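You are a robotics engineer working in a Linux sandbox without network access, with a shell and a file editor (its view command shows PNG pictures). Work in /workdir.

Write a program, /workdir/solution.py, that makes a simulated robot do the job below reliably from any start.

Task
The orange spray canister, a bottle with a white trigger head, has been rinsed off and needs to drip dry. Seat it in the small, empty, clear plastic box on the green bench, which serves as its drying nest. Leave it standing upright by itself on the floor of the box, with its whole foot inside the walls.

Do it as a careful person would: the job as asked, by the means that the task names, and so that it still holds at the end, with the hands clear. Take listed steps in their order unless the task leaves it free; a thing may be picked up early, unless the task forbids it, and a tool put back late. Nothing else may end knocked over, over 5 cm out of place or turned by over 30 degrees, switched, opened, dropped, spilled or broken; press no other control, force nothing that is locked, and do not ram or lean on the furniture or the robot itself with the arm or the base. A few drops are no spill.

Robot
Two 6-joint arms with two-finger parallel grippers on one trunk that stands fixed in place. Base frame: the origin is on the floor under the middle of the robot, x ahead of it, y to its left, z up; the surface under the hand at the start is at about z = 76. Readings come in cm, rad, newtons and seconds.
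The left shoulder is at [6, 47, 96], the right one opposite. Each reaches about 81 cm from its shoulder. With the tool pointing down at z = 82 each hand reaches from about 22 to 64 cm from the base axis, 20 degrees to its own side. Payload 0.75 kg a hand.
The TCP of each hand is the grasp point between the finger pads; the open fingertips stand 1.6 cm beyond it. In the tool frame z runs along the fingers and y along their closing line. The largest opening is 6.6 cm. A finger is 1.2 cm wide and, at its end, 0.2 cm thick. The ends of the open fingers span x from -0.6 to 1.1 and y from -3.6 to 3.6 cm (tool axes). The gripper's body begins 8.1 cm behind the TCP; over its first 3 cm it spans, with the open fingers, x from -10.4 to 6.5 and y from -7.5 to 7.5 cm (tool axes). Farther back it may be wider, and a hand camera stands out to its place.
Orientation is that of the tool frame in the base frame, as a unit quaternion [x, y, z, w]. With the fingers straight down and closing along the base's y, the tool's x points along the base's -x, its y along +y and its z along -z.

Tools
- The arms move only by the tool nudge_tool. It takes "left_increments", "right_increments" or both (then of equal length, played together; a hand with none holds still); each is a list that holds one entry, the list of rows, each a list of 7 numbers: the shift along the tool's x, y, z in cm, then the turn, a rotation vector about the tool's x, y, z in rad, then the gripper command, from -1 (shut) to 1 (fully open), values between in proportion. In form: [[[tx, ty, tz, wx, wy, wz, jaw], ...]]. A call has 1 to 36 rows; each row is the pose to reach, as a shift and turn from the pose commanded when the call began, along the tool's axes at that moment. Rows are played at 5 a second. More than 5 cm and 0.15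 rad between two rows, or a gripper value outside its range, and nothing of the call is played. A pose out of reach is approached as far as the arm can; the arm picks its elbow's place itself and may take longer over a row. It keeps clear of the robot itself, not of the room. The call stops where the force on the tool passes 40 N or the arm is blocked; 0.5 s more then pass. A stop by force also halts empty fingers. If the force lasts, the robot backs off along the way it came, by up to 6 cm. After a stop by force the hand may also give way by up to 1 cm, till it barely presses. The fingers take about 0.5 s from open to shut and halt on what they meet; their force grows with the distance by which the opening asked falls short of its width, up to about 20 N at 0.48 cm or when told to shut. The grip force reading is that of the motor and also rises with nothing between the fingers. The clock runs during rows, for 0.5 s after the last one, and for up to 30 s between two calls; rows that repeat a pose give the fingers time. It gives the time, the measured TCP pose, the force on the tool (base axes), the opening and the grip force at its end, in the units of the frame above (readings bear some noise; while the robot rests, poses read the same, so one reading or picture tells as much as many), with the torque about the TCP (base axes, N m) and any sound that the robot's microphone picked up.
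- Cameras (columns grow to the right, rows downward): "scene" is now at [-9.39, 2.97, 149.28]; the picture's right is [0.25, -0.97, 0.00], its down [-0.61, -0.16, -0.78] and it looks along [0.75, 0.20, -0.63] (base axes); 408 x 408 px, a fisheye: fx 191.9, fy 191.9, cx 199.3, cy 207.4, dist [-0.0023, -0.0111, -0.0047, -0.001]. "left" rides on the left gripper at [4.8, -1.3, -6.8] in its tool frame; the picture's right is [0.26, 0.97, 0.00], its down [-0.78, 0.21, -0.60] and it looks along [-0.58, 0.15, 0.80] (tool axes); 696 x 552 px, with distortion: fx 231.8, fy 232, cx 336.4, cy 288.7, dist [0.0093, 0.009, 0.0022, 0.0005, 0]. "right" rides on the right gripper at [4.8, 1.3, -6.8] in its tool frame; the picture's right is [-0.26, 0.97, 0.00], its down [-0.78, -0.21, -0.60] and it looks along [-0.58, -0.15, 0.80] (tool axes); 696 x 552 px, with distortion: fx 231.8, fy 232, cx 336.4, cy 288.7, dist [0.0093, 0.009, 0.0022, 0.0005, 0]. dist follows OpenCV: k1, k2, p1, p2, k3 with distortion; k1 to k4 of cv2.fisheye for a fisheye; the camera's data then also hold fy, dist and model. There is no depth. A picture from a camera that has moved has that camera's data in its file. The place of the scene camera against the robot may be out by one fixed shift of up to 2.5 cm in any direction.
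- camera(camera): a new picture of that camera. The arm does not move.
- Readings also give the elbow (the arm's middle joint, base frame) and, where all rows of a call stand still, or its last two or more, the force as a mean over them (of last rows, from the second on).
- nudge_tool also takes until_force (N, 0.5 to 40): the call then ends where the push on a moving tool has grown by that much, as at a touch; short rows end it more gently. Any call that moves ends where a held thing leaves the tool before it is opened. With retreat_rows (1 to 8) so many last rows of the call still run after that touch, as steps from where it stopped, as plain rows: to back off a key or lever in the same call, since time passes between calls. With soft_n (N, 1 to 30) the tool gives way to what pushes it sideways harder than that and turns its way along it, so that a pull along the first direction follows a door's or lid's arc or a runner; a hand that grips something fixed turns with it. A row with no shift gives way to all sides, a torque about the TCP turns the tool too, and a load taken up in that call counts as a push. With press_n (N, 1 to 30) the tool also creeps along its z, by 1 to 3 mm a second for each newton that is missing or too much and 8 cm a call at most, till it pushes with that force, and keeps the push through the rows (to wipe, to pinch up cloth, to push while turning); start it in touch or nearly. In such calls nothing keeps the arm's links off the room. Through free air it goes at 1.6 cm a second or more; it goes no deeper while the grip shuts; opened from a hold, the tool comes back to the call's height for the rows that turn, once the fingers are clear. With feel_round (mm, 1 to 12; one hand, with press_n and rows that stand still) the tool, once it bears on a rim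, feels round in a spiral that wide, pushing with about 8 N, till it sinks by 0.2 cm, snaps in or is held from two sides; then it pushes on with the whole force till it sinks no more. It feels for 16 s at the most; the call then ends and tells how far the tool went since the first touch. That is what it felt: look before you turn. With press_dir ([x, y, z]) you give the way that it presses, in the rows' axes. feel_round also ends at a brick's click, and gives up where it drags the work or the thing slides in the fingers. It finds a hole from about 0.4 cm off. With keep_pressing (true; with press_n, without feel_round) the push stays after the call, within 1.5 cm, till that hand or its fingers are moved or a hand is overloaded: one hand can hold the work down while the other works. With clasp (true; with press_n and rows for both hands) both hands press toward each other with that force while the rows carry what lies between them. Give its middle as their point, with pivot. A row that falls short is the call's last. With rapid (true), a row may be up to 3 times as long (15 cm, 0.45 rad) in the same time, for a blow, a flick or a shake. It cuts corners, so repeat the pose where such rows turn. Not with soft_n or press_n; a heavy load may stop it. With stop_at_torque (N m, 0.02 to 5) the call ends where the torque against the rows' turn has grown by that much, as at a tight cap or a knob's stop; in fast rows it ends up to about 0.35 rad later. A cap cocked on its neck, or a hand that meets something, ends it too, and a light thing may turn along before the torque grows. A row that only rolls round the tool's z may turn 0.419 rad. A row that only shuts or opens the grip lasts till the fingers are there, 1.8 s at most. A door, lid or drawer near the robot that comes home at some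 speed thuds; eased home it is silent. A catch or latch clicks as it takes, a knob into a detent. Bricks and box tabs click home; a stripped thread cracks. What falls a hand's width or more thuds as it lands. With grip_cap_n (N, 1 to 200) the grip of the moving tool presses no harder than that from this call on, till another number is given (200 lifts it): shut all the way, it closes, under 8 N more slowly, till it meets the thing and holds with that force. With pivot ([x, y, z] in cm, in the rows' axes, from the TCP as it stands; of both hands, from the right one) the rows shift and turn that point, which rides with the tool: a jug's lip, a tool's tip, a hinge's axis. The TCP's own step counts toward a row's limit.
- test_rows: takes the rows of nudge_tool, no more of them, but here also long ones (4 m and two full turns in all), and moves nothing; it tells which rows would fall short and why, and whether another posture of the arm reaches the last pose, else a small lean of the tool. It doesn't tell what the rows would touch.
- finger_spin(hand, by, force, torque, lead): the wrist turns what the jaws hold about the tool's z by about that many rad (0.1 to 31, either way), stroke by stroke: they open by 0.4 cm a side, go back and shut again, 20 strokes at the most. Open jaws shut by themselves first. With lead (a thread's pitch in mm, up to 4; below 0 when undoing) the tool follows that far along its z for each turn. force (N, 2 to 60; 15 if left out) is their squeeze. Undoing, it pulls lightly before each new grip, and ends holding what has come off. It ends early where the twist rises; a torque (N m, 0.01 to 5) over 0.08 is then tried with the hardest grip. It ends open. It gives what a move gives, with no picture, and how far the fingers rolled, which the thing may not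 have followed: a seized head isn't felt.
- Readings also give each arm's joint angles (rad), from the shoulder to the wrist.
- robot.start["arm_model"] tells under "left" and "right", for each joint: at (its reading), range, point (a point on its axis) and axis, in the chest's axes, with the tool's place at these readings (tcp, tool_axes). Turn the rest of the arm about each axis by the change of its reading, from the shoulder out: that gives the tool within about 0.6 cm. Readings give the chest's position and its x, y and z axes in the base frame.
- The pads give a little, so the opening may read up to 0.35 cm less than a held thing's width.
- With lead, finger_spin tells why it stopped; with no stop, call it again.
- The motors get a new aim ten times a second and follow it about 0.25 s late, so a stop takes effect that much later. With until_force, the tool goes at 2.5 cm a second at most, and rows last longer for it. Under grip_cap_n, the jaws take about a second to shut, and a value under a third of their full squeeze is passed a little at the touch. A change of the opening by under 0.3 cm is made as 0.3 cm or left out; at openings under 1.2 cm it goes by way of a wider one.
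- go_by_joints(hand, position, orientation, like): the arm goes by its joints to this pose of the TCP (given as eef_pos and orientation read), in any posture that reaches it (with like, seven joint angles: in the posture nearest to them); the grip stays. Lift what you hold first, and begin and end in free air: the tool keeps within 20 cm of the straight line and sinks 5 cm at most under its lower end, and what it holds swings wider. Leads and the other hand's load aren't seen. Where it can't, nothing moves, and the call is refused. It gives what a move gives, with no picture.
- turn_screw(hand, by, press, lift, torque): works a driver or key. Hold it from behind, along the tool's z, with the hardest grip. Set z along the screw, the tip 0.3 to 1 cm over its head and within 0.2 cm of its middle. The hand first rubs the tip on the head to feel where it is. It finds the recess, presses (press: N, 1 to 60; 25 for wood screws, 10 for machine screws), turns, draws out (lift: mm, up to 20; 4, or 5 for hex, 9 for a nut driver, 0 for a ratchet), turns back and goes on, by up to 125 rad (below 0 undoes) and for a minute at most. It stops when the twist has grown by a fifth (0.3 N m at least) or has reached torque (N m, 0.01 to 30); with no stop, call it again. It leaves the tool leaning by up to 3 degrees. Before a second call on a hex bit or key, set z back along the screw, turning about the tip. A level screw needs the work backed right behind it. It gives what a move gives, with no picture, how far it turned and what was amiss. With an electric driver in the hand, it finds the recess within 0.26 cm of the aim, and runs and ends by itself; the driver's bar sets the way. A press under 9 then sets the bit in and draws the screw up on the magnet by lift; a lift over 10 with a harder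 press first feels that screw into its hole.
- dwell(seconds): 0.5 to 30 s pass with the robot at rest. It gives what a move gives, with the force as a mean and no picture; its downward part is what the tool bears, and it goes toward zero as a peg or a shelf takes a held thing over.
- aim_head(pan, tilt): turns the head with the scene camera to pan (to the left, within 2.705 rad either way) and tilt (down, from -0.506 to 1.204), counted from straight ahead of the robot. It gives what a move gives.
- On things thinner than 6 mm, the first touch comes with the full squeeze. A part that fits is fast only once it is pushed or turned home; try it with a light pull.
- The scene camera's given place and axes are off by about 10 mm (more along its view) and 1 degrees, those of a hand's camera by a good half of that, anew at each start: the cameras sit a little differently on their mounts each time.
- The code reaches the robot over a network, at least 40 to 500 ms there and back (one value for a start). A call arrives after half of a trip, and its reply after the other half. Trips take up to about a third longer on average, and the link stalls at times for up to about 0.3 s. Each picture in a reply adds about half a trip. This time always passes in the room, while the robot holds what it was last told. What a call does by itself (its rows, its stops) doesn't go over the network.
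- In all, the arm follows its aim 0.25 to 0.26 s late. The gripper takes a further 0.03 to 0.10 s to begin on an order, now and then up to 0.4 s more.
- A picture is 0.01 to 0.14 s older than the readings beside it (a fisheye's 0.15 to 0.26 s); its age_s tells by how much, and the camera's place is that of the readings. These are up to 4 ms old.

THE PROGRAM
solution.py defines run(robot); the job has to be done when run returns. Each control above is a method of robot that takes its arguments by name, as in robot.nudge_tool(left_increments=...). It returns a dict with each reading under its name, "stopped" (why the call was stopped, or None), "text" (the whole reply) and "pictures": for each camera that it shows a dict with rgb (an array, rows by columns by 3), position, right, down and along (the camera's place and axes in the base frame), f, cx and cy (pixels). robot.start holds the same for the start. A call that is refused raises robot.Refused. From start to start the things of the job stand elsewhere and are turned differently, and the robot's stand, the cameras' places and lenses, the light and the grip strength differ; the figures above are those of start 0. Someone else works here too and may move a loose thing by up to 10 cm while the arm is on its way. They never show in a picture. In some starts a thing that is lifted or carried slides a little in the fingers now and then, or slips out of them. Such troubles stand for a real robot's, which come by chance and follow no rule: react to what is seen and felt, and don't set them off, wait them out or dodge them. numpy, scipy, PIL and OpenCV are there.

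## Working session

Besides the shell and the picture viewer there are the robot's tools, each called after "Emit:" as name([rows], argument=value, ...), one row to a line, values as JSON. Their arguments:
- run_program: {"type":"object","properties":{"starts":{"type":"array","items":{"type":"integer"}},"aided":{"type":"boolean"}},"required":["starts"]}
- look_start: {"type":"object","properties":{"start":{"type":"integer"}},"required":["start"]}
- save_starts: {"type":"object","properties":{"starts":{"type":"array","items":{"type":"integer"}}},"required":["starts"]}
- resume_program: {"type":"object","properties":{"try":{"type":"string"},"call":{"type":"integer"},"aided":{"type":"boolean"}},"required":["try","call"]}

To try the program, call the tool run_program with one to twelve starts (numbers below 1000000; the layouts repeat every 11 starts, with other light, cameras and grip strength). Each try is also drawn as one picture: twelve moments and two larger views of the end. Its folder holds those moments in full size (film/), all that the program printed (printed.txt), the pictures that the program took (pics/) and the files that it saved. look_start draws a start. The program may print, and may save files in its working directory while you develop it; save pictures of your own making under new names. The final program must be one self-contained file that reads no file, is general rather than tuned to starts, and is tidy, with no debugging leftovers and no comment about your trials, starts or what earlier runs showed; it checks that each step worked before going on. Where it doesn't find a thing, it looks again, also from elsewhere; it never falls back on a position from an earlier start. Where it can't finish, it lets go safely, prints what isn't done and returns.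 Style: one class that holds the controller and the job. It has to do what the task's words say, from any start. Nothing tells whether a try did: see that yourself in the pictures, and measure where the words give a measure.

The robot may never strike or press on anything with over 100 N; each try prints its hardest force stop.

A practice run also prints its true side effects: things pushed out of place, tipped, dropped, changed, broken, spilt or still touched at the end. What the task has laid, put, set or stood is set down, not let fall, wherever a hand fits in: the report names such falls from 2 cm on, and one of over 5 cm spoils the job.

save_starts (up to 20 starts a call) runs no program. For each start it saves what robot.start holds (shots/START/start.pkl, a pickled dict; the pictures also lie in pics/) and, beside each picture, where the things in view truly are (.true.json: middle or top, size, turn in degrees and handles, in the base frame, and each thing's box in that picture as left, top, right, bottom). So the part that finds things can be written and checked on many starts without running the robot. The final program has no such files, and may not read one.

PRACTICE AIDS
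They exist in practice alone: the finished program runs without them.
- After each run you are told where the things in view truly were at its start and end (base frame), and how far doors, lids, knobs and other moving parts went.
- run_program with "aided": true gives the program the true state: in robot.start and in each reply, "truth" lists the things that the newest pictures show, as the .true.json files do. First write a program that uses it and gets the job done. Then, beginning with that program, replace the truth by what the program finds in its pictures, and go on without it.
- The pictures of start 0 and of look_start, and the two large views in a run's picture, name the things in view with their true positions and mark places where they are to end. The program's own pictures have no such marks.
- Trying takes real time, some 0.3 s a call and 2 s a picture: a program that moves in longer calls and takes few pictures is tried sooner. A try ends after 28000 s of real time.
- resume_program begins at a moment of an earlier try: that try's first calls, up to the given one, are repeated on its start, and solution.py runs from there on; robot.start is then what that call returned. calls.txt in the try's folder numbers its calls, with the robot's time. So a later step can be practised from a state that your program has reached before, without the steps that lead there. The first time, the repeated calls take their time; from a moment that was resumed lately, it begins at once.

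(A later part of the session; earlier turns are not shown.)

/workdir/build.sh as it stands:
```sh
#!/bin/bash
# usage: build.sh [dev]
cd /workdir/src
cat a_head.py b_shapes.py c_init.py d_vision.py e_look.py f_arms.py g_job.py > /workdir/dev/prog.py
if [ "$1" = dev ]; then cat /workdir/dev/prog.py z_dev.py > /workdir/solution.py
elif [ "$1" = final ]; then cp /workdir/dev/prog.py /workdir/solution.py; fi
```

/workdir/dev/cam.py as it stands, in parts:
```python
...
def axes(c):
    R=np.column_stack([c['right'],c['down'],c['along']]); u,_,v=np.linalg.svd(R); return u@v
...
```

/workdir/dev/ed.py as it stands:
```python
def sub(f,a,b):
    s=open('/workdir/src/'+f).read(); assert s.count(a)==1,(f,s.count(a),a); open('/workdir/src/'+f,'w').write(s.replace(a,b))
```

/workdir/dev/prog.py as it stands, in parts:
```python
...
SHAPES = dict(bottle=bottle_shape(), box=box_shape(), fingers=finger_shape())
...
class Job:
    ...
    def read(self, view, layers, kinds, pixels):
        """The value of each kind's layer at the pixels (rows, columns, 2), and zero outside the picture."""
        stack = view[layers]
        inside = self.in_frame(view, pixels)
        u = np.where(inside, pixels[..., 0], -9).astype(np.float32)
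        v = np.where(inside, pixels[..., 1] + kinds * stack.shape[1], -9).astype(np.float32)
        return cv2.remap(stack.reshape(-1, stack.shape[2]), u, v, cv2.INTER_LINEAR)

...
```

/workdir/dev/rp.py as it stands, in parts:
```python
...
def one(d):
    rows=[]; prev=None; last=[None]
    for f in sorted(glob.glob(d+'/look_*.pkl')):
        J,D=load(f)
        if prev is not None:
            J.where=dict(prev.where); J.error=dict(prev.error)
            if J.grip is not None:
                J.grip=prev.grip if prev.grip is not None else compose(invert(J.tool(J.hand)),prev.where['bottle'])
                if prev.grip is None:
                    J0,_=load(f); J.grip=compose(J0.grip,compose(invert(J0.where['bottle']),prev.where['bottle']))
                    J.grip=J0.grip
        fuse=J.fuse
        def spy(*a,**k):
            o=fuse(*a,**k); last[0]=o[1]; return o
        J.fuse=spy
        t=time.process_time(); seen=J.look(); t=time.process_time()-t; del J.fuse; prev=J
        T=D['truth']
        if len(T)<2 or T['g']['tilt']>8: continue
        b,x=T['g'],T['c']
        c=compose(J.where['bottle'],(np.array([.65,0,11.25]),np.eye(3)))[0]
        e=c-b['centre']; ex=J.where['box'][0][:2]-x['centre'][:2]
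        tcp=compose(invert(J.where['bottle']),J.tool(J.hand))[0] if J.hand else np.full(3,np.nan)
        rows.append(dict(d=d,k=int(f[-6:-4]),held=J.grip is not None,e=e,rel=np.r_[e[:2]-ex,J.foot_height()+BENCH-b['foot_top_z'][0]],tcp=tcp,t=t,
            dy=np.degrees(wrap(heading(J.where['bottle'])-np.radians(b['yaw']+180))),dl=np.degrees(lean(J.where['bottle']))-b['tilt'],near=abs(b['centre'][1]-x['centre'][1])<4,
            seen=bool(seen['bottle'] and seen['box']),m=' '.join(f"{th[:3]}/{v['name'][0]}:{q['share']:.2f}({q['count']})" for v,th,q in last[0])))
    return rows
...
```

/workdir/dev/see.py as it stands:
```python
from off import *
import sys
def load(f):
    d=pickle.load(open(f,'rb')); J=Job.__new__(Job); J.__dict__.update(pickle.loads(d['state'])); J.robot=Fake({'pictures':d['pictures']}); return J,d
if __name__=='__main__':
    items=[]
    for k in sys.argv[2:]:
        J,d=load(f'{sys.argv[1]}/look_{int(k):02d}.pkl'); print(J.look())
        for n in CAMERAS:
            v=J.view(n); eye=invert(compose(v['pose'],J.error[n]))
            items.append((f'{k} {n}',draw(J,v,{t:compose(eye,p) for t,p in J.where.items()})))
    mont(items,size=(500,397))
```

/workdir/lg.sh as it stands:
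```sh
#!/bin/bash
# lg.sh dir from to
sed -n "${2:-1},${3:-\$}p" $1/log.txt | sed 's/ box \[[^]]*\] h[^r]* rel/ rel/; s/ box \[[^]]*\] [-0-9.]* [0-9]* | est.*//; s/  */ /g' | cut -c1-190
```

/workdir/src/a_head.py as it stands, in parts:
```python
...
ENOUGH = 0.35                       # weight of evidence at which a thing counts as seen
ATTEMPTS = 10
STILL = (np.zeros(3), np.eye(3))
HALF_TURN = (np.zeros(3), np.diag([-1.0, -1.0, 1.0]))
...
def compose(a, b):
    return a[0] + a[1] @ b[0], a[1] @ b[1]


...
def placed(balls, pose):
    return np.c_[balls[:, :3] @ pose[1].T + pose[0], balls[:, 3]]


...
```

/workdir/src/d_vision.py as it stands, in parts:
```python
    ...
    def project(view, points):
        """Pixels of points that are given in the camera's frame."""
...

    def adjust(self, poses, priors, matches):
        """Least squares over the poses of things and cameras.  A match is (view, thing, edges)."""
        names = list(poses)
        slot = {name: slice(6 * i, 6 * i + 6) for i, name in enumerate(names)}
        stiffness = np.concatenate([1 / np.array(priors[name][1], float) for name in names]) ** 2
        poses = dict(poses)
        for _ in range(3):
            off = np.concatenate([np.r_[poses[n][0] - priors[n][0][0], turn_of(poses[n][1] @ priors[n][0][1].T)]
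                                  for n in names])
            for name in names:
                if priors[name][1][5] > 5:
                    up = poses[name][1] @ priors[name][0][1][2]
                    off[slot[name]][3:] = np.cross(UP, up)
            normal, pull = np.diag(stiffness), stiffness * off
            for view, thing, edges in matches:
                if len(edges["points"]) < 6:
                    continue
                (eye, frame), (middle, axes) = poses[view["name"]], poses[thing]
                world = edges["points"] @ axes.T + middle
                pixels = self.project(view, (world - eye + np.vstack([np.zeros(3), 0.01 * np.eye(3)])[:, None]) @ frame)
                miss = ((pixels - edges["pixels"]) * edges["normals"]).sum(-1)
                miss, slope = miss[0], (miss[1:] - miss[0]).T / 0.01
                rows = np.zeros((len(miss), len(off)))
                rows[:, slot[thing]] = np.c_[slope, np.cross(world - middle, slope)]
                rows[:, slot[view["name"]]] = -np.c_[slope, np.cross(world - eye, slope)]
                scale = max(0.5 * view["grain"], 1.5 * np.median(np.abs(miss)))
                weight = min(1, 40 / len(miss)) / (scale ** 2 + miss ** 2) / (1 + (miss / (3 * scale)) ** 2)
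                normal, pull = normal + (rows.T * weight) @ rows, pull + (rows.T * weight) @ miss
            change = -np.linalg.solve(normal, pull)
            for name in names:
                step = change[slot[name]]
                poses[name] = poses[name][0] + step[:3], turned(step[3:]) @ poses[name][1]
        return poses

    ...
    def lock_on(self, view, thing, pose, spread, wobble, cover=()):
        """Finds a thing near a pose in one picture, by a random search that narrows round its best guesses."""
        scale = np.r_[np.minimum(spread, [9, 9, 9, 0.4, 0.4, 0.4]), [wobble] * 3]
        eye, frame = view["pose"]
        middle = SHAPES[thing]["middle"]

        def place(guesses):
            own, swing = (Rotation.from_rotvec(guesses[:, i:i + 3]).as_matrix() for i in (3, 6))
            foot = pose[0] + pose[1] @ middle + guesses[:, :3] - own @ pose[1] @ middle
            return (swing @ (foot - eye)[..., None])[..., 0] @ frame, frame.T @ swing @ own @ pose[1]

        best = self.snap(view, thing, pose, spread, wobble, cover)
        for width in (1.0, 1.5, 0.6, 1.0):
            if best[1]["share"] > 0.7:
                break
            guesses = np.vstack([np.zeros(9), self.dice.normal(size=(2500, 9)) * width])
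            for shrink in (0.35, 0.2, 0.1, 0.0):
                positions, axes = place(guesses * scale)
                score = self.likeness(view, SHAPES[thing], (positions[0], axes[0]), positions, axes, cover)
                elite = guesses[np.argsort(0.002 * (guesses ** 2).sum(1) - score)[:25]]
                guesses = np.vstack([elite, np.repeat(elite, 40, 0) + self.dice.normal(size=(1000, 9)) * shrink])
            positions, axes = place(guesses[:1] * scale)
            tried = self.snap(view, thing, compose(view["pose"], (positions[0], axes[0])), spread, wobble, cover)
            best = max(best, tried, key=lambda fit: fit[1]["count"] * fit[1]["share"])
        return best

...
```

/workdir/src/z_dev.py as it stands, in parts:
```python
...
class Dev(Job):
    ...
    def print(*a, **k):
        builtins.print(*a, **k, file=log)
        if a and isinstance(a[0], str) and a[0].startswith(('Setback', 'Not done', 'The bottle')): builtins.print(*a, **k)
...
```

```bash
cd /workdir; grep -H "^L0 " runs/012_*/log.txt runs/009_*/log.txt | cut -c1-170; grep -c . runs/012_start35/log.txt; ./lg.sh runs/012_start35 1 22; ./lg.sh runs/012_start38 1 30
```

```text
runs/012_start33/log.txt:L0 #6 9.7s bot/l:0.83(123) bot/r:0.82(143) bot/s:0.57(88) box/l:0.88(71) box/r:0.71(106) box/s:0.67(74)
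runs/012_start34/log.txt:L0 #6 10.0s bot/l:0.45(47) bot/r:0.75(67) bot/s:0.63(81) box/l:0.90(139) box/r:0.77(121) box/s:0.64(68)
runs/012_start35/log.txt:L0 #6 27.4s bot/s:0.76(96) box/r:0.72(108) box/s:0.76(84)
runs/012_start36/log.txt:L0 #6 10.4s bot/l:0.78(70) bot/r:0.64(51) bot/s:0.77(88) box/r:0.65(85) box/s:0.71(74)
runs/012_start37/log.txt:L0 #6 12.3s bot/l:0.77(116) bot/r:0.49(48) bot/s:0.56(74) box/l:0.80(40) box/r:0.65(98) box/s:0.68(73)
runs/012_start38/log.txt:L0 #6 28.0s box/r:0.73(110) box/s:0.84(93)
runs/012_start39/log.txt:L0 #6 9.1s bot/l:0.79(127) bot/r:0.68(36) bot/s:0.63(76) box/r:0.85(127) box/s:0.73(80)
runs/012_start40/log.txt:L0 #6 10.3s bot/l:0.51(71) bot/r:0.63(27) bot/s:0.78(96) box/l:0.66(25) box/r:0.74(111) box/s:0.79(84)
runs/012_start41/log.txt:L0 #6 10.0s bot/l:0.80(198) bot/r:0.70(28) bot/s:0.80(98) box/r:0.63(92) box/s:0.75(82)
runs/012_start42/log.txt:L0 #6 8.7s bot/l:0.86(150) bot/r:0.79(78) bot/s:0.72(87) box/l:0.87(66) box/r:0.86(129) box/s:0.77(84)
runs/012_start43/log.txt:L0 #6 11.4s bot/l:0.79(152) bot/s:0.56(74) box/r:0.85(135) box/s:0.68(74)
runs/009_start23/log.txt:L0 #6 8.3s bot/l:0.77(168) bot/r:0.76(150) bot/s:0.61(78)
runs/009_start25/log.txt:L0 #6 7.4s bot/l:0.76(136) bot/r:0.78(127) bot/s:0.68(75) box/l:0.67(44) box/r:0.77(92) box/s:0.75(79)
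runs/009_start27/log.txt:L0 #6 8.9s bot/r:0.77(129) bot/s:0.64(95) box/r:0.67(102) box/s:0.77(85)
runs/009_start3/log.txt:L0 #6 7.9s bot/l:0.73(129) bot/r:0.69(62) bot/s:0.77(88) box/l:0.87(110) box/r:0.75(99) box/s:0.59(63)
runs/009_start30/log.txt:L0 #6 8.0s bot/l:0.62(78) bot/r:0.68(50) bot/s:0.80(97) box/r:0.80(123) box/s:0.66(72)
runs/009_start32/log.txt:L0 #6 6.6s bot/l:0.83(161) bot/r:0.69(64) bot/s:0.60(77) box/r:0.81(128) box/s:0.74(81)
54
L0 #6 27.4s bot/s:0.76(96) box/r:0.72(108) box/s:0.76(84)
 bottle [25.17 21.52 75.94] h38 l1.1 rel [20.3 7.74 -0.15] h-50 l1.3 
 TRUE [26.0, 20.9, 87.2] yaw -142.0 tilt 0 foot 76.0
PLAN left cost 1.22 grasp [ 0.19 -0. 14.77] [-0.94 0. -0.34] x [ 0.34 -0. -0.94] goal [32.41 1.04 76.4 ] h89 l0.0 0.2s
 #7 r J t=33.7 [35.39 -9.43 94.02] F[17. 13. 0.] w=6.61 g=0.0 
 #8 r J t=35.6 [ 35.44 -18.98 93.02] F[14. 4. -5.] w=6.61 g=0.0 
 #9 l J t=37.3 [34.81 33.8 97.69] F[-12. 2. -4.] w=6.61 g=0.1 
 #10 l J t=38.9 [32.66 29.94 98.47] F[-15. 2. -3.] w=6.61 g=0.1 
 #11 l J t=40.6 [ 32.26 27.2 100.84] F[-15. 1. -1.] w=6.61 g=0.0 
L1 #14 1.5s bot/l:0.74(155) bot/r:0.64(116) bot/s:0.75(94) box/l:0.88(115) box/r:0.83(105) box/s:0.80(87)
 bottle [25.69 20.75 75.97] h38 l0.4 rel [20.52 7.61 -0.19] h-51 l0.4 
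 TRUE [26.0, 20.9, 87.2] yaw -142.0 tilt 0 foot 76.0
 #15 l 5 t=45.5 [33.43 26.61 95.06] F[3. 0. 5.] w=6.61 g=0.1 
L2 #18 1.4s bot/l:0.76(143) bot/r:0.64(116) bot/s:0.75(95) box/l:0.71(95) box/r:0.84(107) box/s:0.79(86)
 bottle [25.6 20.71 76.01] h38 l0.5 rel [20.5 7.59 -0.09] h-51 l0.5 
 TRUE [26.0, 20.9, 87.2] yaw -142.0 tilt 0 foot 76.0
 #19 l 5 t=50.3 [28.53 22.99 91.5 ] F[14. -3. -6.] w=6.61 g=0.2 
 #20 l 1 t=51.4 [28.41 22.86 92.46] F[14. -3. -6.] w=6.61 g=0.0 
L3 #23 0.8s bot/l:0.85(223) bot/r:0.66(120) bot/s:0.75(95) box/l:0.43(36) box/r:0.83(106) box/s:0.80(88)
 bottle [25.71 20.71 76. ] h38 l0.7 rel [20.45 7.67 -0.09] h-51 l0.6 tcp [ 3.82 0.1 15.99] z [-0.95 0. -0.32]
 TRUE [26.0, 20.9, 87.2] yaw -142.0 tilt 0 foot 76.0
 #24 l 3 t=55.1 [25.68 20.65 91.39] F[13. -4. -7.] w=6.61 g=0.0 
L0 #6 28.0s box/r:0.73(110) box/s:0.84(93)
 TRUE [26.8, 17.0, 87.2] yaw 94.0 tilt 0 foot 76.0
 #7 r 3 t=33.9 [ 35.04 -4.77 107.16] F[-15. -21. -11.] w=6.59 g=0.1 
 #8 r J t=35.6 [ 35.94 -10.21 114.63] F[15. 16. 13.] w=6.59 g=0.1 
 #9 r J t=37.2 [ 39.24 -13.28 104.7 ] F[16. 11. 4.] w=6.59 g=0.0 
L1 #12 4.8s bot/r:0.79(106) bot/s:0.62(92) box/r:0.93(127) box/s:0.86(93)
 bottle [25.88 18.15 75.9 ] h-87 l0.5 rel [17.89 6.35 -0.25] h-177 l0.4 
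 TRUE [26.8, 17.0, 87.2] yaw 94.0 tilt 0 foot 76.0
PLAN left cost 0.01 grasp [-0.2 0. 14.73] [ 0.98 0. -0.17] x [-0.17 0. -0.98] goal [32.46 0.35 76.4 ] h-89 l0.0 0.1s
 #13 r J t=45.1 [ 37.13 -15.95 97.65] F[12. 6. -0.] w=6.59 g=0.1 
 #14 r J t=46.6 [ 35.23 -19.8 92.63] F[12. 4. -6.] w=6.59 g=0.1 
 #15 l J t=48.1 [ 43.09 33.75 114.46] F[14. -5. 9.] w=6.59 g=0.1 
 #16 l J t=50.0 [ 52.59 40.7 111.24] F[17. -4. 6.] w=6.59 g=0.0 
 #17 l J t=52.0 [ 54.39 39.94 108.71] F[15. -4. -0.] w=6.59 g=0.1 
 #18 l J t=53.9 [ 45.31 32.69 102.5 ] F[14. -3. -4.] w=6.59 g=0.0 
 #19 l J t=55.8 [25.6 28.18 98.91] F[12. -2. -8.] w=6.59 g=0.0 
L2 #22 2.3s bot/l:0.62(128) bot/r:0.69(117) bot/s:0.59(88) box/l:0.81(48) box/r:0.80(97) box/s:0.84(91)
 bottle [26.26 18.17 76.02] h-86 l0.5 rel [17.9 6.4 -0.13] h-176 l0.5 
 TRUE [26.8, 17.0, 87.2] yaw 94.0 tilt 0 foot 76.0
 #23 l 4 t=61.4 [26.52 28.47 93.8 ] F[ 4. -1. 6.] w=6.59 g=0.1 
L3 #26 1.7s bot/l:0.77(126) bot/r:0.75(128) bot/s:0.60(88) box/l:0.76(31) box/r:0.78(94) box/s:0.85(92)
 bottle [26.53 18.3 76.02] h-86 l0.2 rel [17.94 6.38 -0.12] h-176 l0.5 
 TRUE [26.8, 17.0, 87.2] yaw 94.0 tilt 0 foot 76.0
 #27 l 5 t=66.6 [27.31 22.91 91.95] F[-10. 4. 7.] w=6.59 g=0.1 
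L4 #30 0.6s bot/l:0.83(162) bot/r:0.75(128) bot/s:0.60(89) box/r:0.79(96) box/s:0.85(92)
 bottle [26.35 18.24 76.03] h-86 l0.5 rel [17.78 6.42 -0.03] h-176 l0.2 tcp [-4.37 -0.28 15.34] z [ 0.99 -0.01 -0.16]
 TRUE [26.8, 17.0, 87.2] yaw 94.0 tilt 0 foot 76.0
 #31 l 3 t=70.3 [27.83 18.73 91.22] F[-7. 6. 7.] w=6.59 g=0.1 
L5 #34 0.9s bot/l:0.67(177) bot/r:0.75(128) bot/s:0.55(79) box/r:0.79(95) box/s:0.85(93)
 bottle [26.42 18.18 76.03] h-86 l0.6 rel [17.79 6.44 -0.05] h-176 l0.2 tcp [-0.24 -0.19 14.53] z [ 0.98 0. -0.18]
```

```bash
cd /workdir/dev; cp prog.py prog_base.py; cp -r ../src ../src_v1; sed -i "s/if len(T)<2 or T\['g'\]\['tilt'\]>8: continue/if len(T)<2 or T['g']['tilt']>8 or len(J.where)<2: continue/" rp.py
python3 - <<'E'
import re
s=open('rp.py').read()
a=s.index("                J.grip=prev.grip if"); b=s.index("        fuse=J.fuse")
s=s[:a]+"                if prev.grip is not None: J.grip=prev.grip\n"+s[b:]
s=s.replace("        J,D=load(f)\n","        J,D=load(f)\n        if os.environ.get('HELD') and J.grip is None: prev=None; continue\n")
open('rp.py','w').write(s)
E
export OMP_NUM_THREADS=1 OPENBLAS_NUM_THREADS=1; time HELD=1 python3 rp.py base ../runs/012_* ../runs/009_* ../runs/008_start[0246789] 2>&1 | cut -c1-200
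```

```text
held      n=180 abs rms[0.64 0.36 0.2 ] rel rms[0.32 0.25 0.2 ] max[1.89 1.15 0.81] yaw 1.2/4 lean 1.2/11.0 tcp sd[0.43 0.13] t 1.5 unseen 2
held near n=83 abs rms[0.6  0.38 0.1 ] rel rms[0.23 0.2  0.11] max[1.89 0.6  0.32] yaw 1.4/4 lean 1.5/11.0 tcp sd[0.34 0.08] t 1.5 unseen 0
012_start34 13 H rel [ 0.05 -0.69 -0.6 ] tcp [ 0.09  0.06 14.62] dy0 dl-0.5 bot/l:0.78(185) bot/r:0.64(165) bot/s:0.44(65) box/l:0.49(25) box/s:0.66(67)
012_start34 14 H rel [ 0.03 -0.76 -0.81] tcp [ 0.1   0.06 14.67] dy0 dl0.5 bot/l:0.78(194) bot/r:0.67(172) bot/s:0.51(80) box/l:0.77(34) box/s:0.64(69)
012_start37 6 H rel [ 0.09  0.31 -0.47] tcp [-0.    0.04 20.25] dy1 dl-2.2 bot/l:0.80(222) bot/r:0.73(199) bot/s:0.54(67) box/l:0.59(35) box/s:0.68(73)
012_start42 5 H rel [0.41 0.17 0.3 ] tcp [ 1.6   0.59 14.84] dy1 dl0.0 bot/l:0.35(70) bot/r:0.56(119) bot/s:0.34(22) box/r:0.76(103) box/s:0.82(89)
012_start42 6 H rel [1.24 0.5  0.1 ] tcp [ 1.6   0.59 14.84] dy1 dl0.0 box/r:0.76(102) box/s:0.82(89)
012_start42 7 H rel [0.31 0.14 0.25] tcp [ 1.39  0.55 14.94] dy-0 dl-0.2 bot/l:0.34(69) bot/r:0.54(114) bot/s:0.31(19) box/r:0.76(102) box/s:0.81(88)
012_start42 8 H rel [ 0.73 -0.83  0.41] tcp [ 1.12  0.49 15.08] dy1 dl0.0 bot/l:0.39(80) bot/r:0.54(113) bot/s:0.29(27) box/r:0.78(100) box/s:0.80(87)
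012_start42 9 H rel [ 1.04 -1.15  0.78] tcp [ 3.28  0.72 12.27] dy-3 dl2.8 bot/l:0.46(63) bot/r:0.35(70) bot/s:0.25(22) box/r:0.82(99) box/s:0.82(89)
009_start23 14 H rel [ 0.1  -0.27 -0.45] tcp [ 0.11 -0.02 14.62] dy-1 dl-0.6 bot/l:0.77(182) bot/r:0.61(164) bot/s:0.51(73) box/l:0.54(25) box/s:0.48(49)
009_start23 15 H rel [-0.18 -0.05 -0.68] tcp [ 0.13 -0.04 14.54] dy-0 dl0.3 bot/l:0.74(182) bot/r:0.62(167) bot/s:0.49(77) box/l:0.79(37) box/s:0.50(54)
009_start25 16 H rel [ 0.11 -0.33  0.08] tcp [-1.75  0.05 12.29] dy-3 dl0.3 bot/l:0.86(117) bot/r:0.50(86) bot/s:0.50(69) box/l:0.91(100) box/s:0.71(61)
009_start25 17 H rel [ 0.12 -0.31 -0.01] tcp [-1.57 -0.   12.15] dy-2 dl0.8 bot/l:0.70(167) bot/r:0.56(90) bot/s:0.51(68) box/l:0.91(101) box/s:0.68(53)
009_start25 18 H rel [ 0.08 -0.09 -0.01] tcp [-1.5   0.01 12.05] dy-1 dl0.1 bot/l:0.61(142) bot/r:0.55(86) bot/s:0.52(70) box/l:0.90(96) box/s:0.69(54)
009_start3 6 H rel [-0.05 -0.11  0.67] tcp [ 0.28 -0.09 14.92] dy1 dl0.2 bot/l:0.56(153) bot/r:0.58(104) bot/s:0.78(86) box/l:0.45(39) box/r:0.55(74) box/s:0.64(67)
009_start3 7 H rel [-0.06 -0.56  0.46] tcp [-0.07 -0.02 15.15] dy2 dl-1.1 bot/l:0.56(141) bot/r:0.70(202) bot/s:0.62(73) box/l:0.56(29) box/r:0.51(70) box/s:0.62(66)
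009_start30 5 H rel [ 0.61  0.61 -0.02] tcp [-0.21  0.1  20.22] dy-2 dl2.3 bot/l:0.76(139) bot/r:0.70(189) bot/s:0.71(88)
008_start4 7 H rel [-1.36 -0.05  0.47] tcp [ 0.68 -0.03 21.65] dy-1 dl-1.2 bot/l:0.79(199) bot/r:0.70(149) bot/s:0.41(50) box/l:0.41(24) box/s:0.72(79)
008_start8 15 H rel [1.89 0.05 0.08] tcp [ 0.18  0.13 14.7 ] dy1 dl11.0 bot/l:0.76(200) bot/s:0.60(81) box/r:0.80(86) box/s:0.72(65)
real	2m21.124s
user	4m29.589s
sys	0m1.849s
```

```bash
cd /workdir/dev; cat ed.py; python3 - <<'E'
from ed import sub
sub('d_vision.py','''    def adjust(self, poses, priors, matches):
        """Least squares over the poses of things and cameras.  A match is (view, thing, edges)."""
''','''    def misses(self, poses, match):
        """A camera, a thing, points on it, by how much each misses its edge, the slopes of that and the weights."""
        view, thing, edges = match
        (eye, frame), (middle, axes) = poses[view["name"]], poses[thing]
        world = edges["points"] @ axes.T + middle
        pixels = self.project(view, (world - eye + np.vstack([np.zeros(3), 0.01 * np.eye(3)])[:, None]) @ frame)
        miss = ((pixels - edges["pixels"]) * edges["normals"]).sum(-1)
        miss, slope = miss[0], (miss[1:] - miss[0]).T / 0.01
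        scale = max(0.5 * view["grain"], 1.5 * np.median(np.abs(miss)))
        weight = min(1, 40 / len(miss)) / (scale ** 2 + miss ** 2) / (1 + (miss / (3 * scale)) ** 2)
        return view["name"], thing, world, miss, slope, weight * min(1, edges["share"] / 0.55) ** 2

    def slides(self, poses):
        """The like for the held bottle, which tends to stay where it was between the fingers."""
        balls = SHAPES["bottle"]["balls"]
        world = np.repeat(placed(balls, poses["bottle"])[:, :3], 3, 0)
        before = placed(balls, compose(poses[self.hand], compose(self.tips[self.hand], self.grip)))[:, :3]
        slope = np.tile(poses["bottle"][1].T, (len(balls), 1))
        miss = ((world - np.repeat(before, 3, 0)) * slope).sum(1)
        return self.hand, "bottle", world, miss, slope, 1 / (np.tile(TIE, len(balls)) ** 2 + miss ** 2)

    def adjust(self, poses, priors, matches):
        """Least squares over the poses of things and cameras.  A match is (view, thing, edges)."""
''')
s=open('../src/d_vision.py').read()
a=s.index('            for view, thing, edges in matches:\n                if len(edges["points"]) < 6:'); b=s.index('            change = -np.linalg.solve')
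s=s[:a]+'''            terms = [self.misses(poses, match) for match in matches if len(match[2]["points"]) > 5]
            if self.grip is not None and self.hand in poses and "bottle" in poses:
                terms.append(self.slides(poses))
            for camera, thing, world, miss, slope, weight in terms:
                rows = np.zeros((len(miss), len(off)))
                rows[:, slot[thing]] = np.c_[slope, np.cross(world - poses[thing][0], slope)]
                rows[:, slot[camera]] = -np.c_[slope, np.cross(world - poses[camera][0], slope)]
                normal, pull = normal + (rows.T * weight) @ rows, pull + (rows.T * weight) @ miss
'''+s[b:]
s=s.replace('''            best = max(best, tried, key=lambda fit: fit[1]["count"] * fit[1]["share"])
''','''            if tried[1]["count"] * tried[1]["share"] > 1.1 * best[1]["count"] * best[1]["share"]:
                best = tried
''')
open('../src/d_vision.py','w').write(s)
sub('a_head.py','ATTEMPTS = 10\n','TIE = (0.5, 0.4, 1.5)               # how far a point of the held bottle may shift along its axes between two looks\nATTEMPTS = 10\n')
E
cd ..; ./build.sh dev; cd dev; export OMP_NUM_THREADS=1 OPENBLAS_NUM_THREADS=1; time HELD=1 python3 rp.py tie ../runs/012_* ../runs/009_* ../runs/008_start[0246789] 2>&1 | cut -c1-200
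```

```text
def sub(f,a,b):
    s=open('/workdir/src/'+f).read(); assert s.count(a)==1,(f,s.count(a),a); open('/workdir/src/'+f,'w').write(s.replace(a,b))
held      n=180 abs rms[0.59 0.32 0.19] rel rms[0.25 0.23 0.2 ] max[1.46 0.78 0.84] yaw 1.2/4 lean 0.8/2.8 tcp sd[0.2  0.09] t 1.5 unseen 1
held near n=83 abs rms[0.6  0.33 0.11] rel rms[0.1  0.2  0.13] max[0.26 0.61 0.46] yaw 1.4/4 lean 0.9/2.8 tcp sd[0.17 0.1 ] t 1.5 unseen 0
012_start34 13 H rel [ 0.11 -0.74 -0.64] tcp [ 0.06  0.06 14.65] dy0 dl-0.5 bot/l:0.78(185) bot/r:0.65(165) bot/s:0.43(66) box/l:0.45(22) box/s:0.66(68)
012_start34 14 H rel [ 0.05 -0.78 -0.84] tcp [ 0.09  0.06 14.67] dy0 dl0.6 bot/l:0.78(196) bot/r:0.66(170) bot/s:0.50(79) box/l:0.77(33) box/s:0.64(69)
012_start34 17 H rel [ 0.    0.1  -0.46] tcp [ 0.07  0.05 14.72] dy0 dl0.8 bot/l:0.64(99) bot/r:0.60(155) bot/s:0.56(78) box/l:0.88(82) box/s:0.59(46)
012_start37 6 H rel [ 0.1   0.32 -0.45] tcp [-0.    0.04 20.25] dy1 dl-2.2 bot/l:0.80(222) bot/r:0.72(198) bot/s:0.54(67) box/l:0.59(35) box/s:0.69(74)
009_start23 15 H rel [-0.11 -0.08 -0.72] tcp [ 0.14 -0.05 14.52] dy-0 dl0.6 bot/l:0.75(185) bot/r:0.61(166) bot/s:0.49(76) box/l:0.79(37) box/s:0.50(53)
009_start25 15 H rel [-0.7  -0.21  0.54] tcp [-0.13  0.1  14.48] dy-1 dl0.9 bot/r:0.50(109) bot/s:0.50(74) box/l:0.93(125) box/s:0.67(65)
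009_start3 6 H rel [-0.04 -0.14  0.67] tcp [ 0.27 -0.09 14.94] dy1 dl0.3 bot/l:0.57(153) bot/r:0.58(104) bot/s:0.78(85) box/l:0.45(39) box/r:0.54(74) box/s:0.61(65)
009_start30 5 H rel [ 0.61  0.59 -0.04] tcp [-0.21  0.1  20.23] dy-2 dl2.2 bot/l:0.75(138) bot/r:0.70(189) bot/s:0.71(88)
008_start4 7 H rel [-1.46  0.01  0.5 ] tcp [ 0.68 -0.03 21.65] dy-1 dl-1.1 bot/l:0.79(199) bot/r:0.71(150) bot/s:0.40(49) box/l:0.34(20) box/s:0.75(81)
real	2m23.549s
user	4m36.604s
sys	0m1.533s
```

```bash
cd /workdir/dev; python3 - <<'E'
import pickle,numpy as np
np.set_printoptions(precision=2,suppress=True)
A=pickle.load(open('rp_base.pkl','rb')); B=pickle.load(open('rp_tie.pkl','rb'))
for a,b in zip(A,B):
    if np.abs(a['tcp']-b['tcp']).max()>.25 or a['d'].endswith('start25') or 15.4<a['tcp'][2]<19 or a['tcp'][2]>20.8: print(a['d'][8:],a['k'],a['tcp'],b['tcp'],a['e'],b['e'],b['m'][:60])
E
cd ..; ./lg.sh runs/009_start25 | sed -n '/^L13/,/^L19/p'; cd dev; python3 see.py ../runs/009_start25 14 15 16
```

```text
012_start36 5 [ 0.06 -0.04 15.82] [ 0.11 -0.04 15.73] [0.51 0.3  0.19] [0.46 0.28 0.26] bot/l:0.58(154) bot/r:0.67(100) bot/s:0.78(84) box/l:0.57(53
012_start36 6 [ 0.04 -0.02 15.81] [ 0.04 -0.02 15.81] [0.77 0.24 0.23] [0.77 0.24 0.24] bot/l:0.61(161) bot/r:0.64(189) bot/s:0.59(76) box/l:0.75(30
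012_start36 7 [ 0.    0.   15.83] [ 0.02  0.01 15.8 ] [0.8  0.24 0.18] [0.81 0.24 0.13] bot/l:0.61(162) bot/r:0.81(162) bot/s:0.63(73) box/l:0.33(17
012_start41 5 [-0.4  -0.04 21.86] [-0.41 -0.04 21.84] [ 0.73  0.33 -0.27] [ 0.71  0.33 -0.24] bot/l:0.73(118) bot/r:0.72(199) bot/s:0.70(88) box/s:0.75(82
012_start41 6 [-0.4  -0.07 21.81] [-0.41 -0.07 21.8 ] [ 0.78  0.43 -0.25] [ 0.75  0.42 -0.22] bot/l:0.73(118) bot/r:0.72(200) bot/s:0.70(88) box/s:0.74(81
012_start41 7 [-0.45 -0.04 21.89] [-0.45 -0.04 21.88] [ 0.98  0.38 -0.17] [ 0.9   0.31 -0.14] bot/l:0.71(115) bot/r:0.70(200) bot/s:0.72(91) box/s:0.75(82
012_start42 5 [ 1.6   0.59 14.84] [-0.01 -0.14 15.64] [0.98 0.27 0.2 ] [-0.01 -0.11  0.2 ] bot/r:0.56(117) bot/s:0.36(24) box/r:0.76(103) box/s:0.82(89
012_start42 6 [ 1.6   0.59 14.84] [-0.17 -0.12 15.69] [0.88 0.37 0.1 ] [-0.21 -0.14  0.09] bot/l:0.40(97) bot/r:0.55(117) bot/s:0.35(22) box/r:0.76(103
012_start42 7 [ 1.39  0.55 14.94] [-0.21  0.03 15.9 ] [0.88 0.17 0.13] [-0.24 -0.16  0.01] bot/l:0.47(115) bot/r:0.55(113) bot/s:0.32(20) box/r:0.76(10
012_start42 8 [ 1.12  0.49 15.08] [-0.18  0.03 15.96] [ 1.   -0.3   0.35] [-0.1  -0.14  0.02] bot/l:0.53(126) bot/r:0.54(110) box/r:0.77(99) box/s:0.82(89
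012_start42 9 [ 3.28  0.72 12.27] [-0.31  0.01 15.93] [ 2.45 -0.35  0.9 ] [-0.18 -0.1   0.03] bot/l:0.43(101) bot/r:0.56(112) box/r:0.82(101) box/s:0.81(8
012_start42 17 [-0.03 -0.25 23.18] [-0.04 -0.26 23.17] [-0.26 -0.08  0.03] [-0.26 -0.04  0.11] bot/l:0.61(97) bot/r:0.79(186) bot/s:0.72(85) box/l:0.78(78)
012_start42 18 [-0.01 -0.24 23.15] [-0.01 -0.24 23.16] [-0.25 -0.09  0.05] [-0.26 -0.09  0.04] bot/l:0.81(137) bot/r:0.79(188) bot/s:0.71(84) box/l:0.78(78
012_start42 32 [ 0.43  0.11 15.92] [ 0.11 -0.07 16.04] [ 0.   -0.52  0.06] [-0.13 -0.38  0.19] bot/r:0.82(112) bot/s:0.63(75) box/r:0.77(102) box/s:0.78(85
012_start42 33 [ 0.02  0.07 16.17] [ 0.04  0.07 16.16] [-0.15 -0.38  0.04] [-0.15 -0.4   0.04] bot/l:0.59(147) bot/r:0.68(143) bot/s:0.56(80) box/l:0.72(26
012_start42 34 [ 0.07  0.07 16.14] [ 0.08  0.07 16.14] [-0.03 -0.34 -0.06] [-0.02 -0.34 -0.06] bot/l:0.61(158) bot/r:0.80(149) bot/s:0.55(80) box/r:0.82(91
012_start42 35 [ 0.07  0.07 16.21] [ 0.08  0.07 16.21] [-0.08 -0.42  0.01] [-0.08 -0.42  0.01] bot/l:0.60(150) bot/r:0.66(205) bot/s:0.51(73) box/r:0.82(94
012_start42 36 [ 0.08  0.08 16.16] [ 0.08  0.08 16.15] [-0.01 -0.42  0.09] [ 0.02 -0.44  0.04] bot/l:0.58(142) bot/r:0.76(166) bot/s:0.54(76) box/r:0.82(90
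009_start25 6 [ 0.22 -0.03 14.86] [ 0.22 -0.03 14.86] [0.37 0.22 0.16] [0.31 0.31 0.28] bot/l:0.55(151) bot/r:0.58(95) bot/s:0.74(84) box/l:0.55(41)
009_start25 7 [ 0.2  -0.02 14.84] [ 0.22 -0.02 14.8 ] [0.61 0.14 0.14] [0.65 0.12 0.06] bot/l:0.61(167) bot/r:0.58(173) bot/s:0.57(74) box/l:0.53(26
009_start25 8 [ 0.24 -0.05 14.82] [ 0.24 -0.05 14.82] [0.8  0.3  0.18] [0.79 0.28 0.2 ] bot/l:0.64(171) bot/r:0.79(158) bot/s:0.63(72) box/r:0.52(68
009_start25 14 [-0.11  0.06 14.5 ] [-0.18  0.01 14.49] [ 1.01  0.03 -0.11] [ 0.98  0.07 -0.01] bot/l:0.77(57) bot/s:0.53(70) box/l:0.92(124) box/s:0.55(46)
009_start25 15 [-0.1   0.09 14.52] [-0.13  0.1  14.48] [ 0.7   0.   -0.29] [0.52 0.11 0.58] bot/r:0.50(109) bot/s:0.50(74) box/l:0.93(125) box/s:0.67(65
009_start25 16 [-1.75  0.05 12.29] [ 0.1   0.14 14.68] [0.99 1.01 0.1 ] [1.01 0.03 0.  ] bot/l:0.86(116) bot/r:0.44(84) bot/s:0.51(70) box/l:0.91(101
009_start25 17 [-1.57 -0.   12.15] [ 0.21  0.1  14.84] [0.64 1.07 0.08] [ 0.85  0.04 -0.  ] bot/l:0.69(166) bot/r:0.53(99) bot/s:0.52(69) box/l:0.91(101
009_start25 18 [-1.5   0.01 12.05] [ 0.24  0.1  14.86] [ 0.62  1.25 -0.01] [ 0.85  0.18 -0.07] bot/l:0.61(142) bot/r:0.54(103) bot/s:0.51(66) box/l:0.90(98
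008_start4 5 [ 0.66  0.02 21.64] [ 0.65  0.02 21.64] [ 0.09  0.2  -0.37] [ 0.1   0.19 -0.37] bot/l:0.86(211) bot/r:0.67(186) bot/s:0.50(62) box/l:0.86(12
008_start4 6 [ 0.73 -0.   21.77] [ 0.73 -0.   21.76] [ 0.44  0.52 -0.01] [0.44 0.45 0.06] bot/l:0.79(192) bot/r:0.71(195) bot/s:0.50(61) box/s:0.76(82
008_start4 7 [ 0.68 -0.03 21.65] [ 0.68 -0.03 21.65] [-0.06  0.38  0.32] [0.13 0.35 0.35] bot/l:0.79(199) bot/r:0.71(150) bot/s:0.40(49) box/l:0.34(20
L13 #77 1.3s bot/l:0.78(76) bot/r:0.56(150) bot/s:0.56(65) box/l:0.89(120) box/s:0.50(43)
 bottle [35.42 -0.15 76.04] h87 l0.4 rel [14.51 8.47 -0.12] h-3 l0.3 tcp [-0.34 -0.11 14.47] z [ 0.99 -0.01 -0.17]
 TRUE [34.5, 0.4, 87.2] yaw -90.0 tilt 0 foot 76.0
 #78 r 7 t=100.4 [35.66 -0.73 91.28] F[-9. -8. 5.] w=2.81 g=32.3 
 #79 r 3 t=101.8 [35.49 -0.76 91.34] F[ 12. 9. -18.] w=2.81 g=33.1 
 #80 r 3 t=103.1 [35.57 -0.7 94.18] F[ 9. 8. -16.] w=2.81 g=32.4 
L14 #83 1.3s bot/l:0.77(56) bot/r:0.54(115) bot/s:0.53(70) box/l:0.92(124) box/s:0.53(46)
 bottle [35.51 0.41 78.82] h87 l2.2 rel [14.93 8.36 2.63] h-2 l2.1 tcp [-0.11 0.06 14.5 ] z [ 0.98 -0. -0.22]
 TRUE [34.6, 0.6, 90.2] yaw -90.0 tilt 2 foot 78.8
 #84 r 5 t=107.2 [35.53 -0.17 98.96] F[ 1. -2. -17.] w=2.81 g=32.3 
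L15 #87 1.2s bot/l:0.69(27) bot/r:0.51(111) bot/s:0.47(73) box/l:0.93(125) box/s:0.69(65)
 bottle [35.48 0.07 83.38] h89 l1.4 rel [14.57 8.31 7.11] h-0 l1.9 tcp [-0.1 0.09 14.52] z [ 0.98 -0. -0.22]
 TRUE [34.8, 1.0, 94.9] yaw -91.0 tilt 1 foot 83.6
 #88 r 12 t=112.3 [ 43.52 -14.89 100.89] F[ -7. -1. -11.] w=2.55 g=22.8 
 #89 r 1 t=113.3 [ 43.58 -15.24 100.74] F[-4. -1. -4.] w=2.51 g=32.3 
 #90 r 1 t=114.2 [ 43.6 -15.28 100.52] F[3. 0. 1.] w=2.51 g=32.7 
L16 #93 1.1s bot/l:0.86(117) bot/r:0.50(86) bot/s:0.50(69) box/l:0.91(100) box/s:0.71(61)
 bottle [ 44.2 -13.56 84.94] h87 l2.3 rel [ 0.14 -0.27 8.75] h-3 l2.3 tcp [-1.75 0.05 12.29] z [ 0.94 0.07 -0.35]
 TRUE [43.0, -14.3, 96.1] yaw -90.0 tilt 2 foot 84.7
 #94 r 7 t=118.2 [ 43.22 -15.19 94.85] F[-16. -4. -1.] w=2.51 g=32.5 
 #95 r 1 t=119.1 [ 43.86 -14.91 95.08] F[-16. -5. -1.] w=2.51 g=32.8 
L17 #98 1.1s bot/l:0.70(167) bot/r:0.56(90) bot/s:0.51(68) box/l:0.91(101) box/s:0.68(53)
 bottle [ 43.84 -13.8 79.53] h91 l0.8 rel [-0.15 -0.3 3.38] h2 l1.2 tcp [-1.57 -0. 12.15] z [ 0.91 0.1 -0.4 ]
 TRUE [43.1, -14.1, 90.7] yaw -87.0 tilt 0 foot 79.5
 #99 r 7 t=123.2 [ 43.95 -14.81 91.98] F[-0. -1. 3.] w=2.51 g=32.6 
L18 #102 1.4s bot/l:0.61(142) bot/r:0.55(86) bot/s:0.52(70) box/l:0.90(96) box/s:0.69(54)
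 bottle [ 44.04 -13.35 76.44] h92 l1.1 rel [ 0.32 -0.5 0.3 ] h2 l1.2 tcp [-1.5 0.01 12.05] z [ 0.89 0.1 -0.44]
 TRUE [43.2, -14.0, 87.7] yaw -87.0 tilt 1 foot 76.4
 #103 r 1 t=126.4 [ 43.97 -14.83 91.97] F[4. 4. 7.] w=2.51 g=32.1 
 #104 r 7 t=129.5 [ 43.81 -14.96 91.54] F[-5. -0. 4.] w=6.57 g=0.1 
 #105 r 12 t=132.6 [ 45.15 -22.85 100.83] F[-3. -0. -9.] w=6.57 g=0.1 
L19 #108 8.4s bot/l:0.64(152) bot/r:0.65(100) bot/s:0.54(74) box/l:0.90(101) box/s:0.65(51)
{'bottle': {'left', 'scene'}, 'box': {'left', 'scene'}}
{'bottle': {'right', 'left', 'scene'}, 'box': {'left', 'scene'}}
{'bottle': {'right', 'left', 'scene'}, 'box': {'left', 'scene'}}
```

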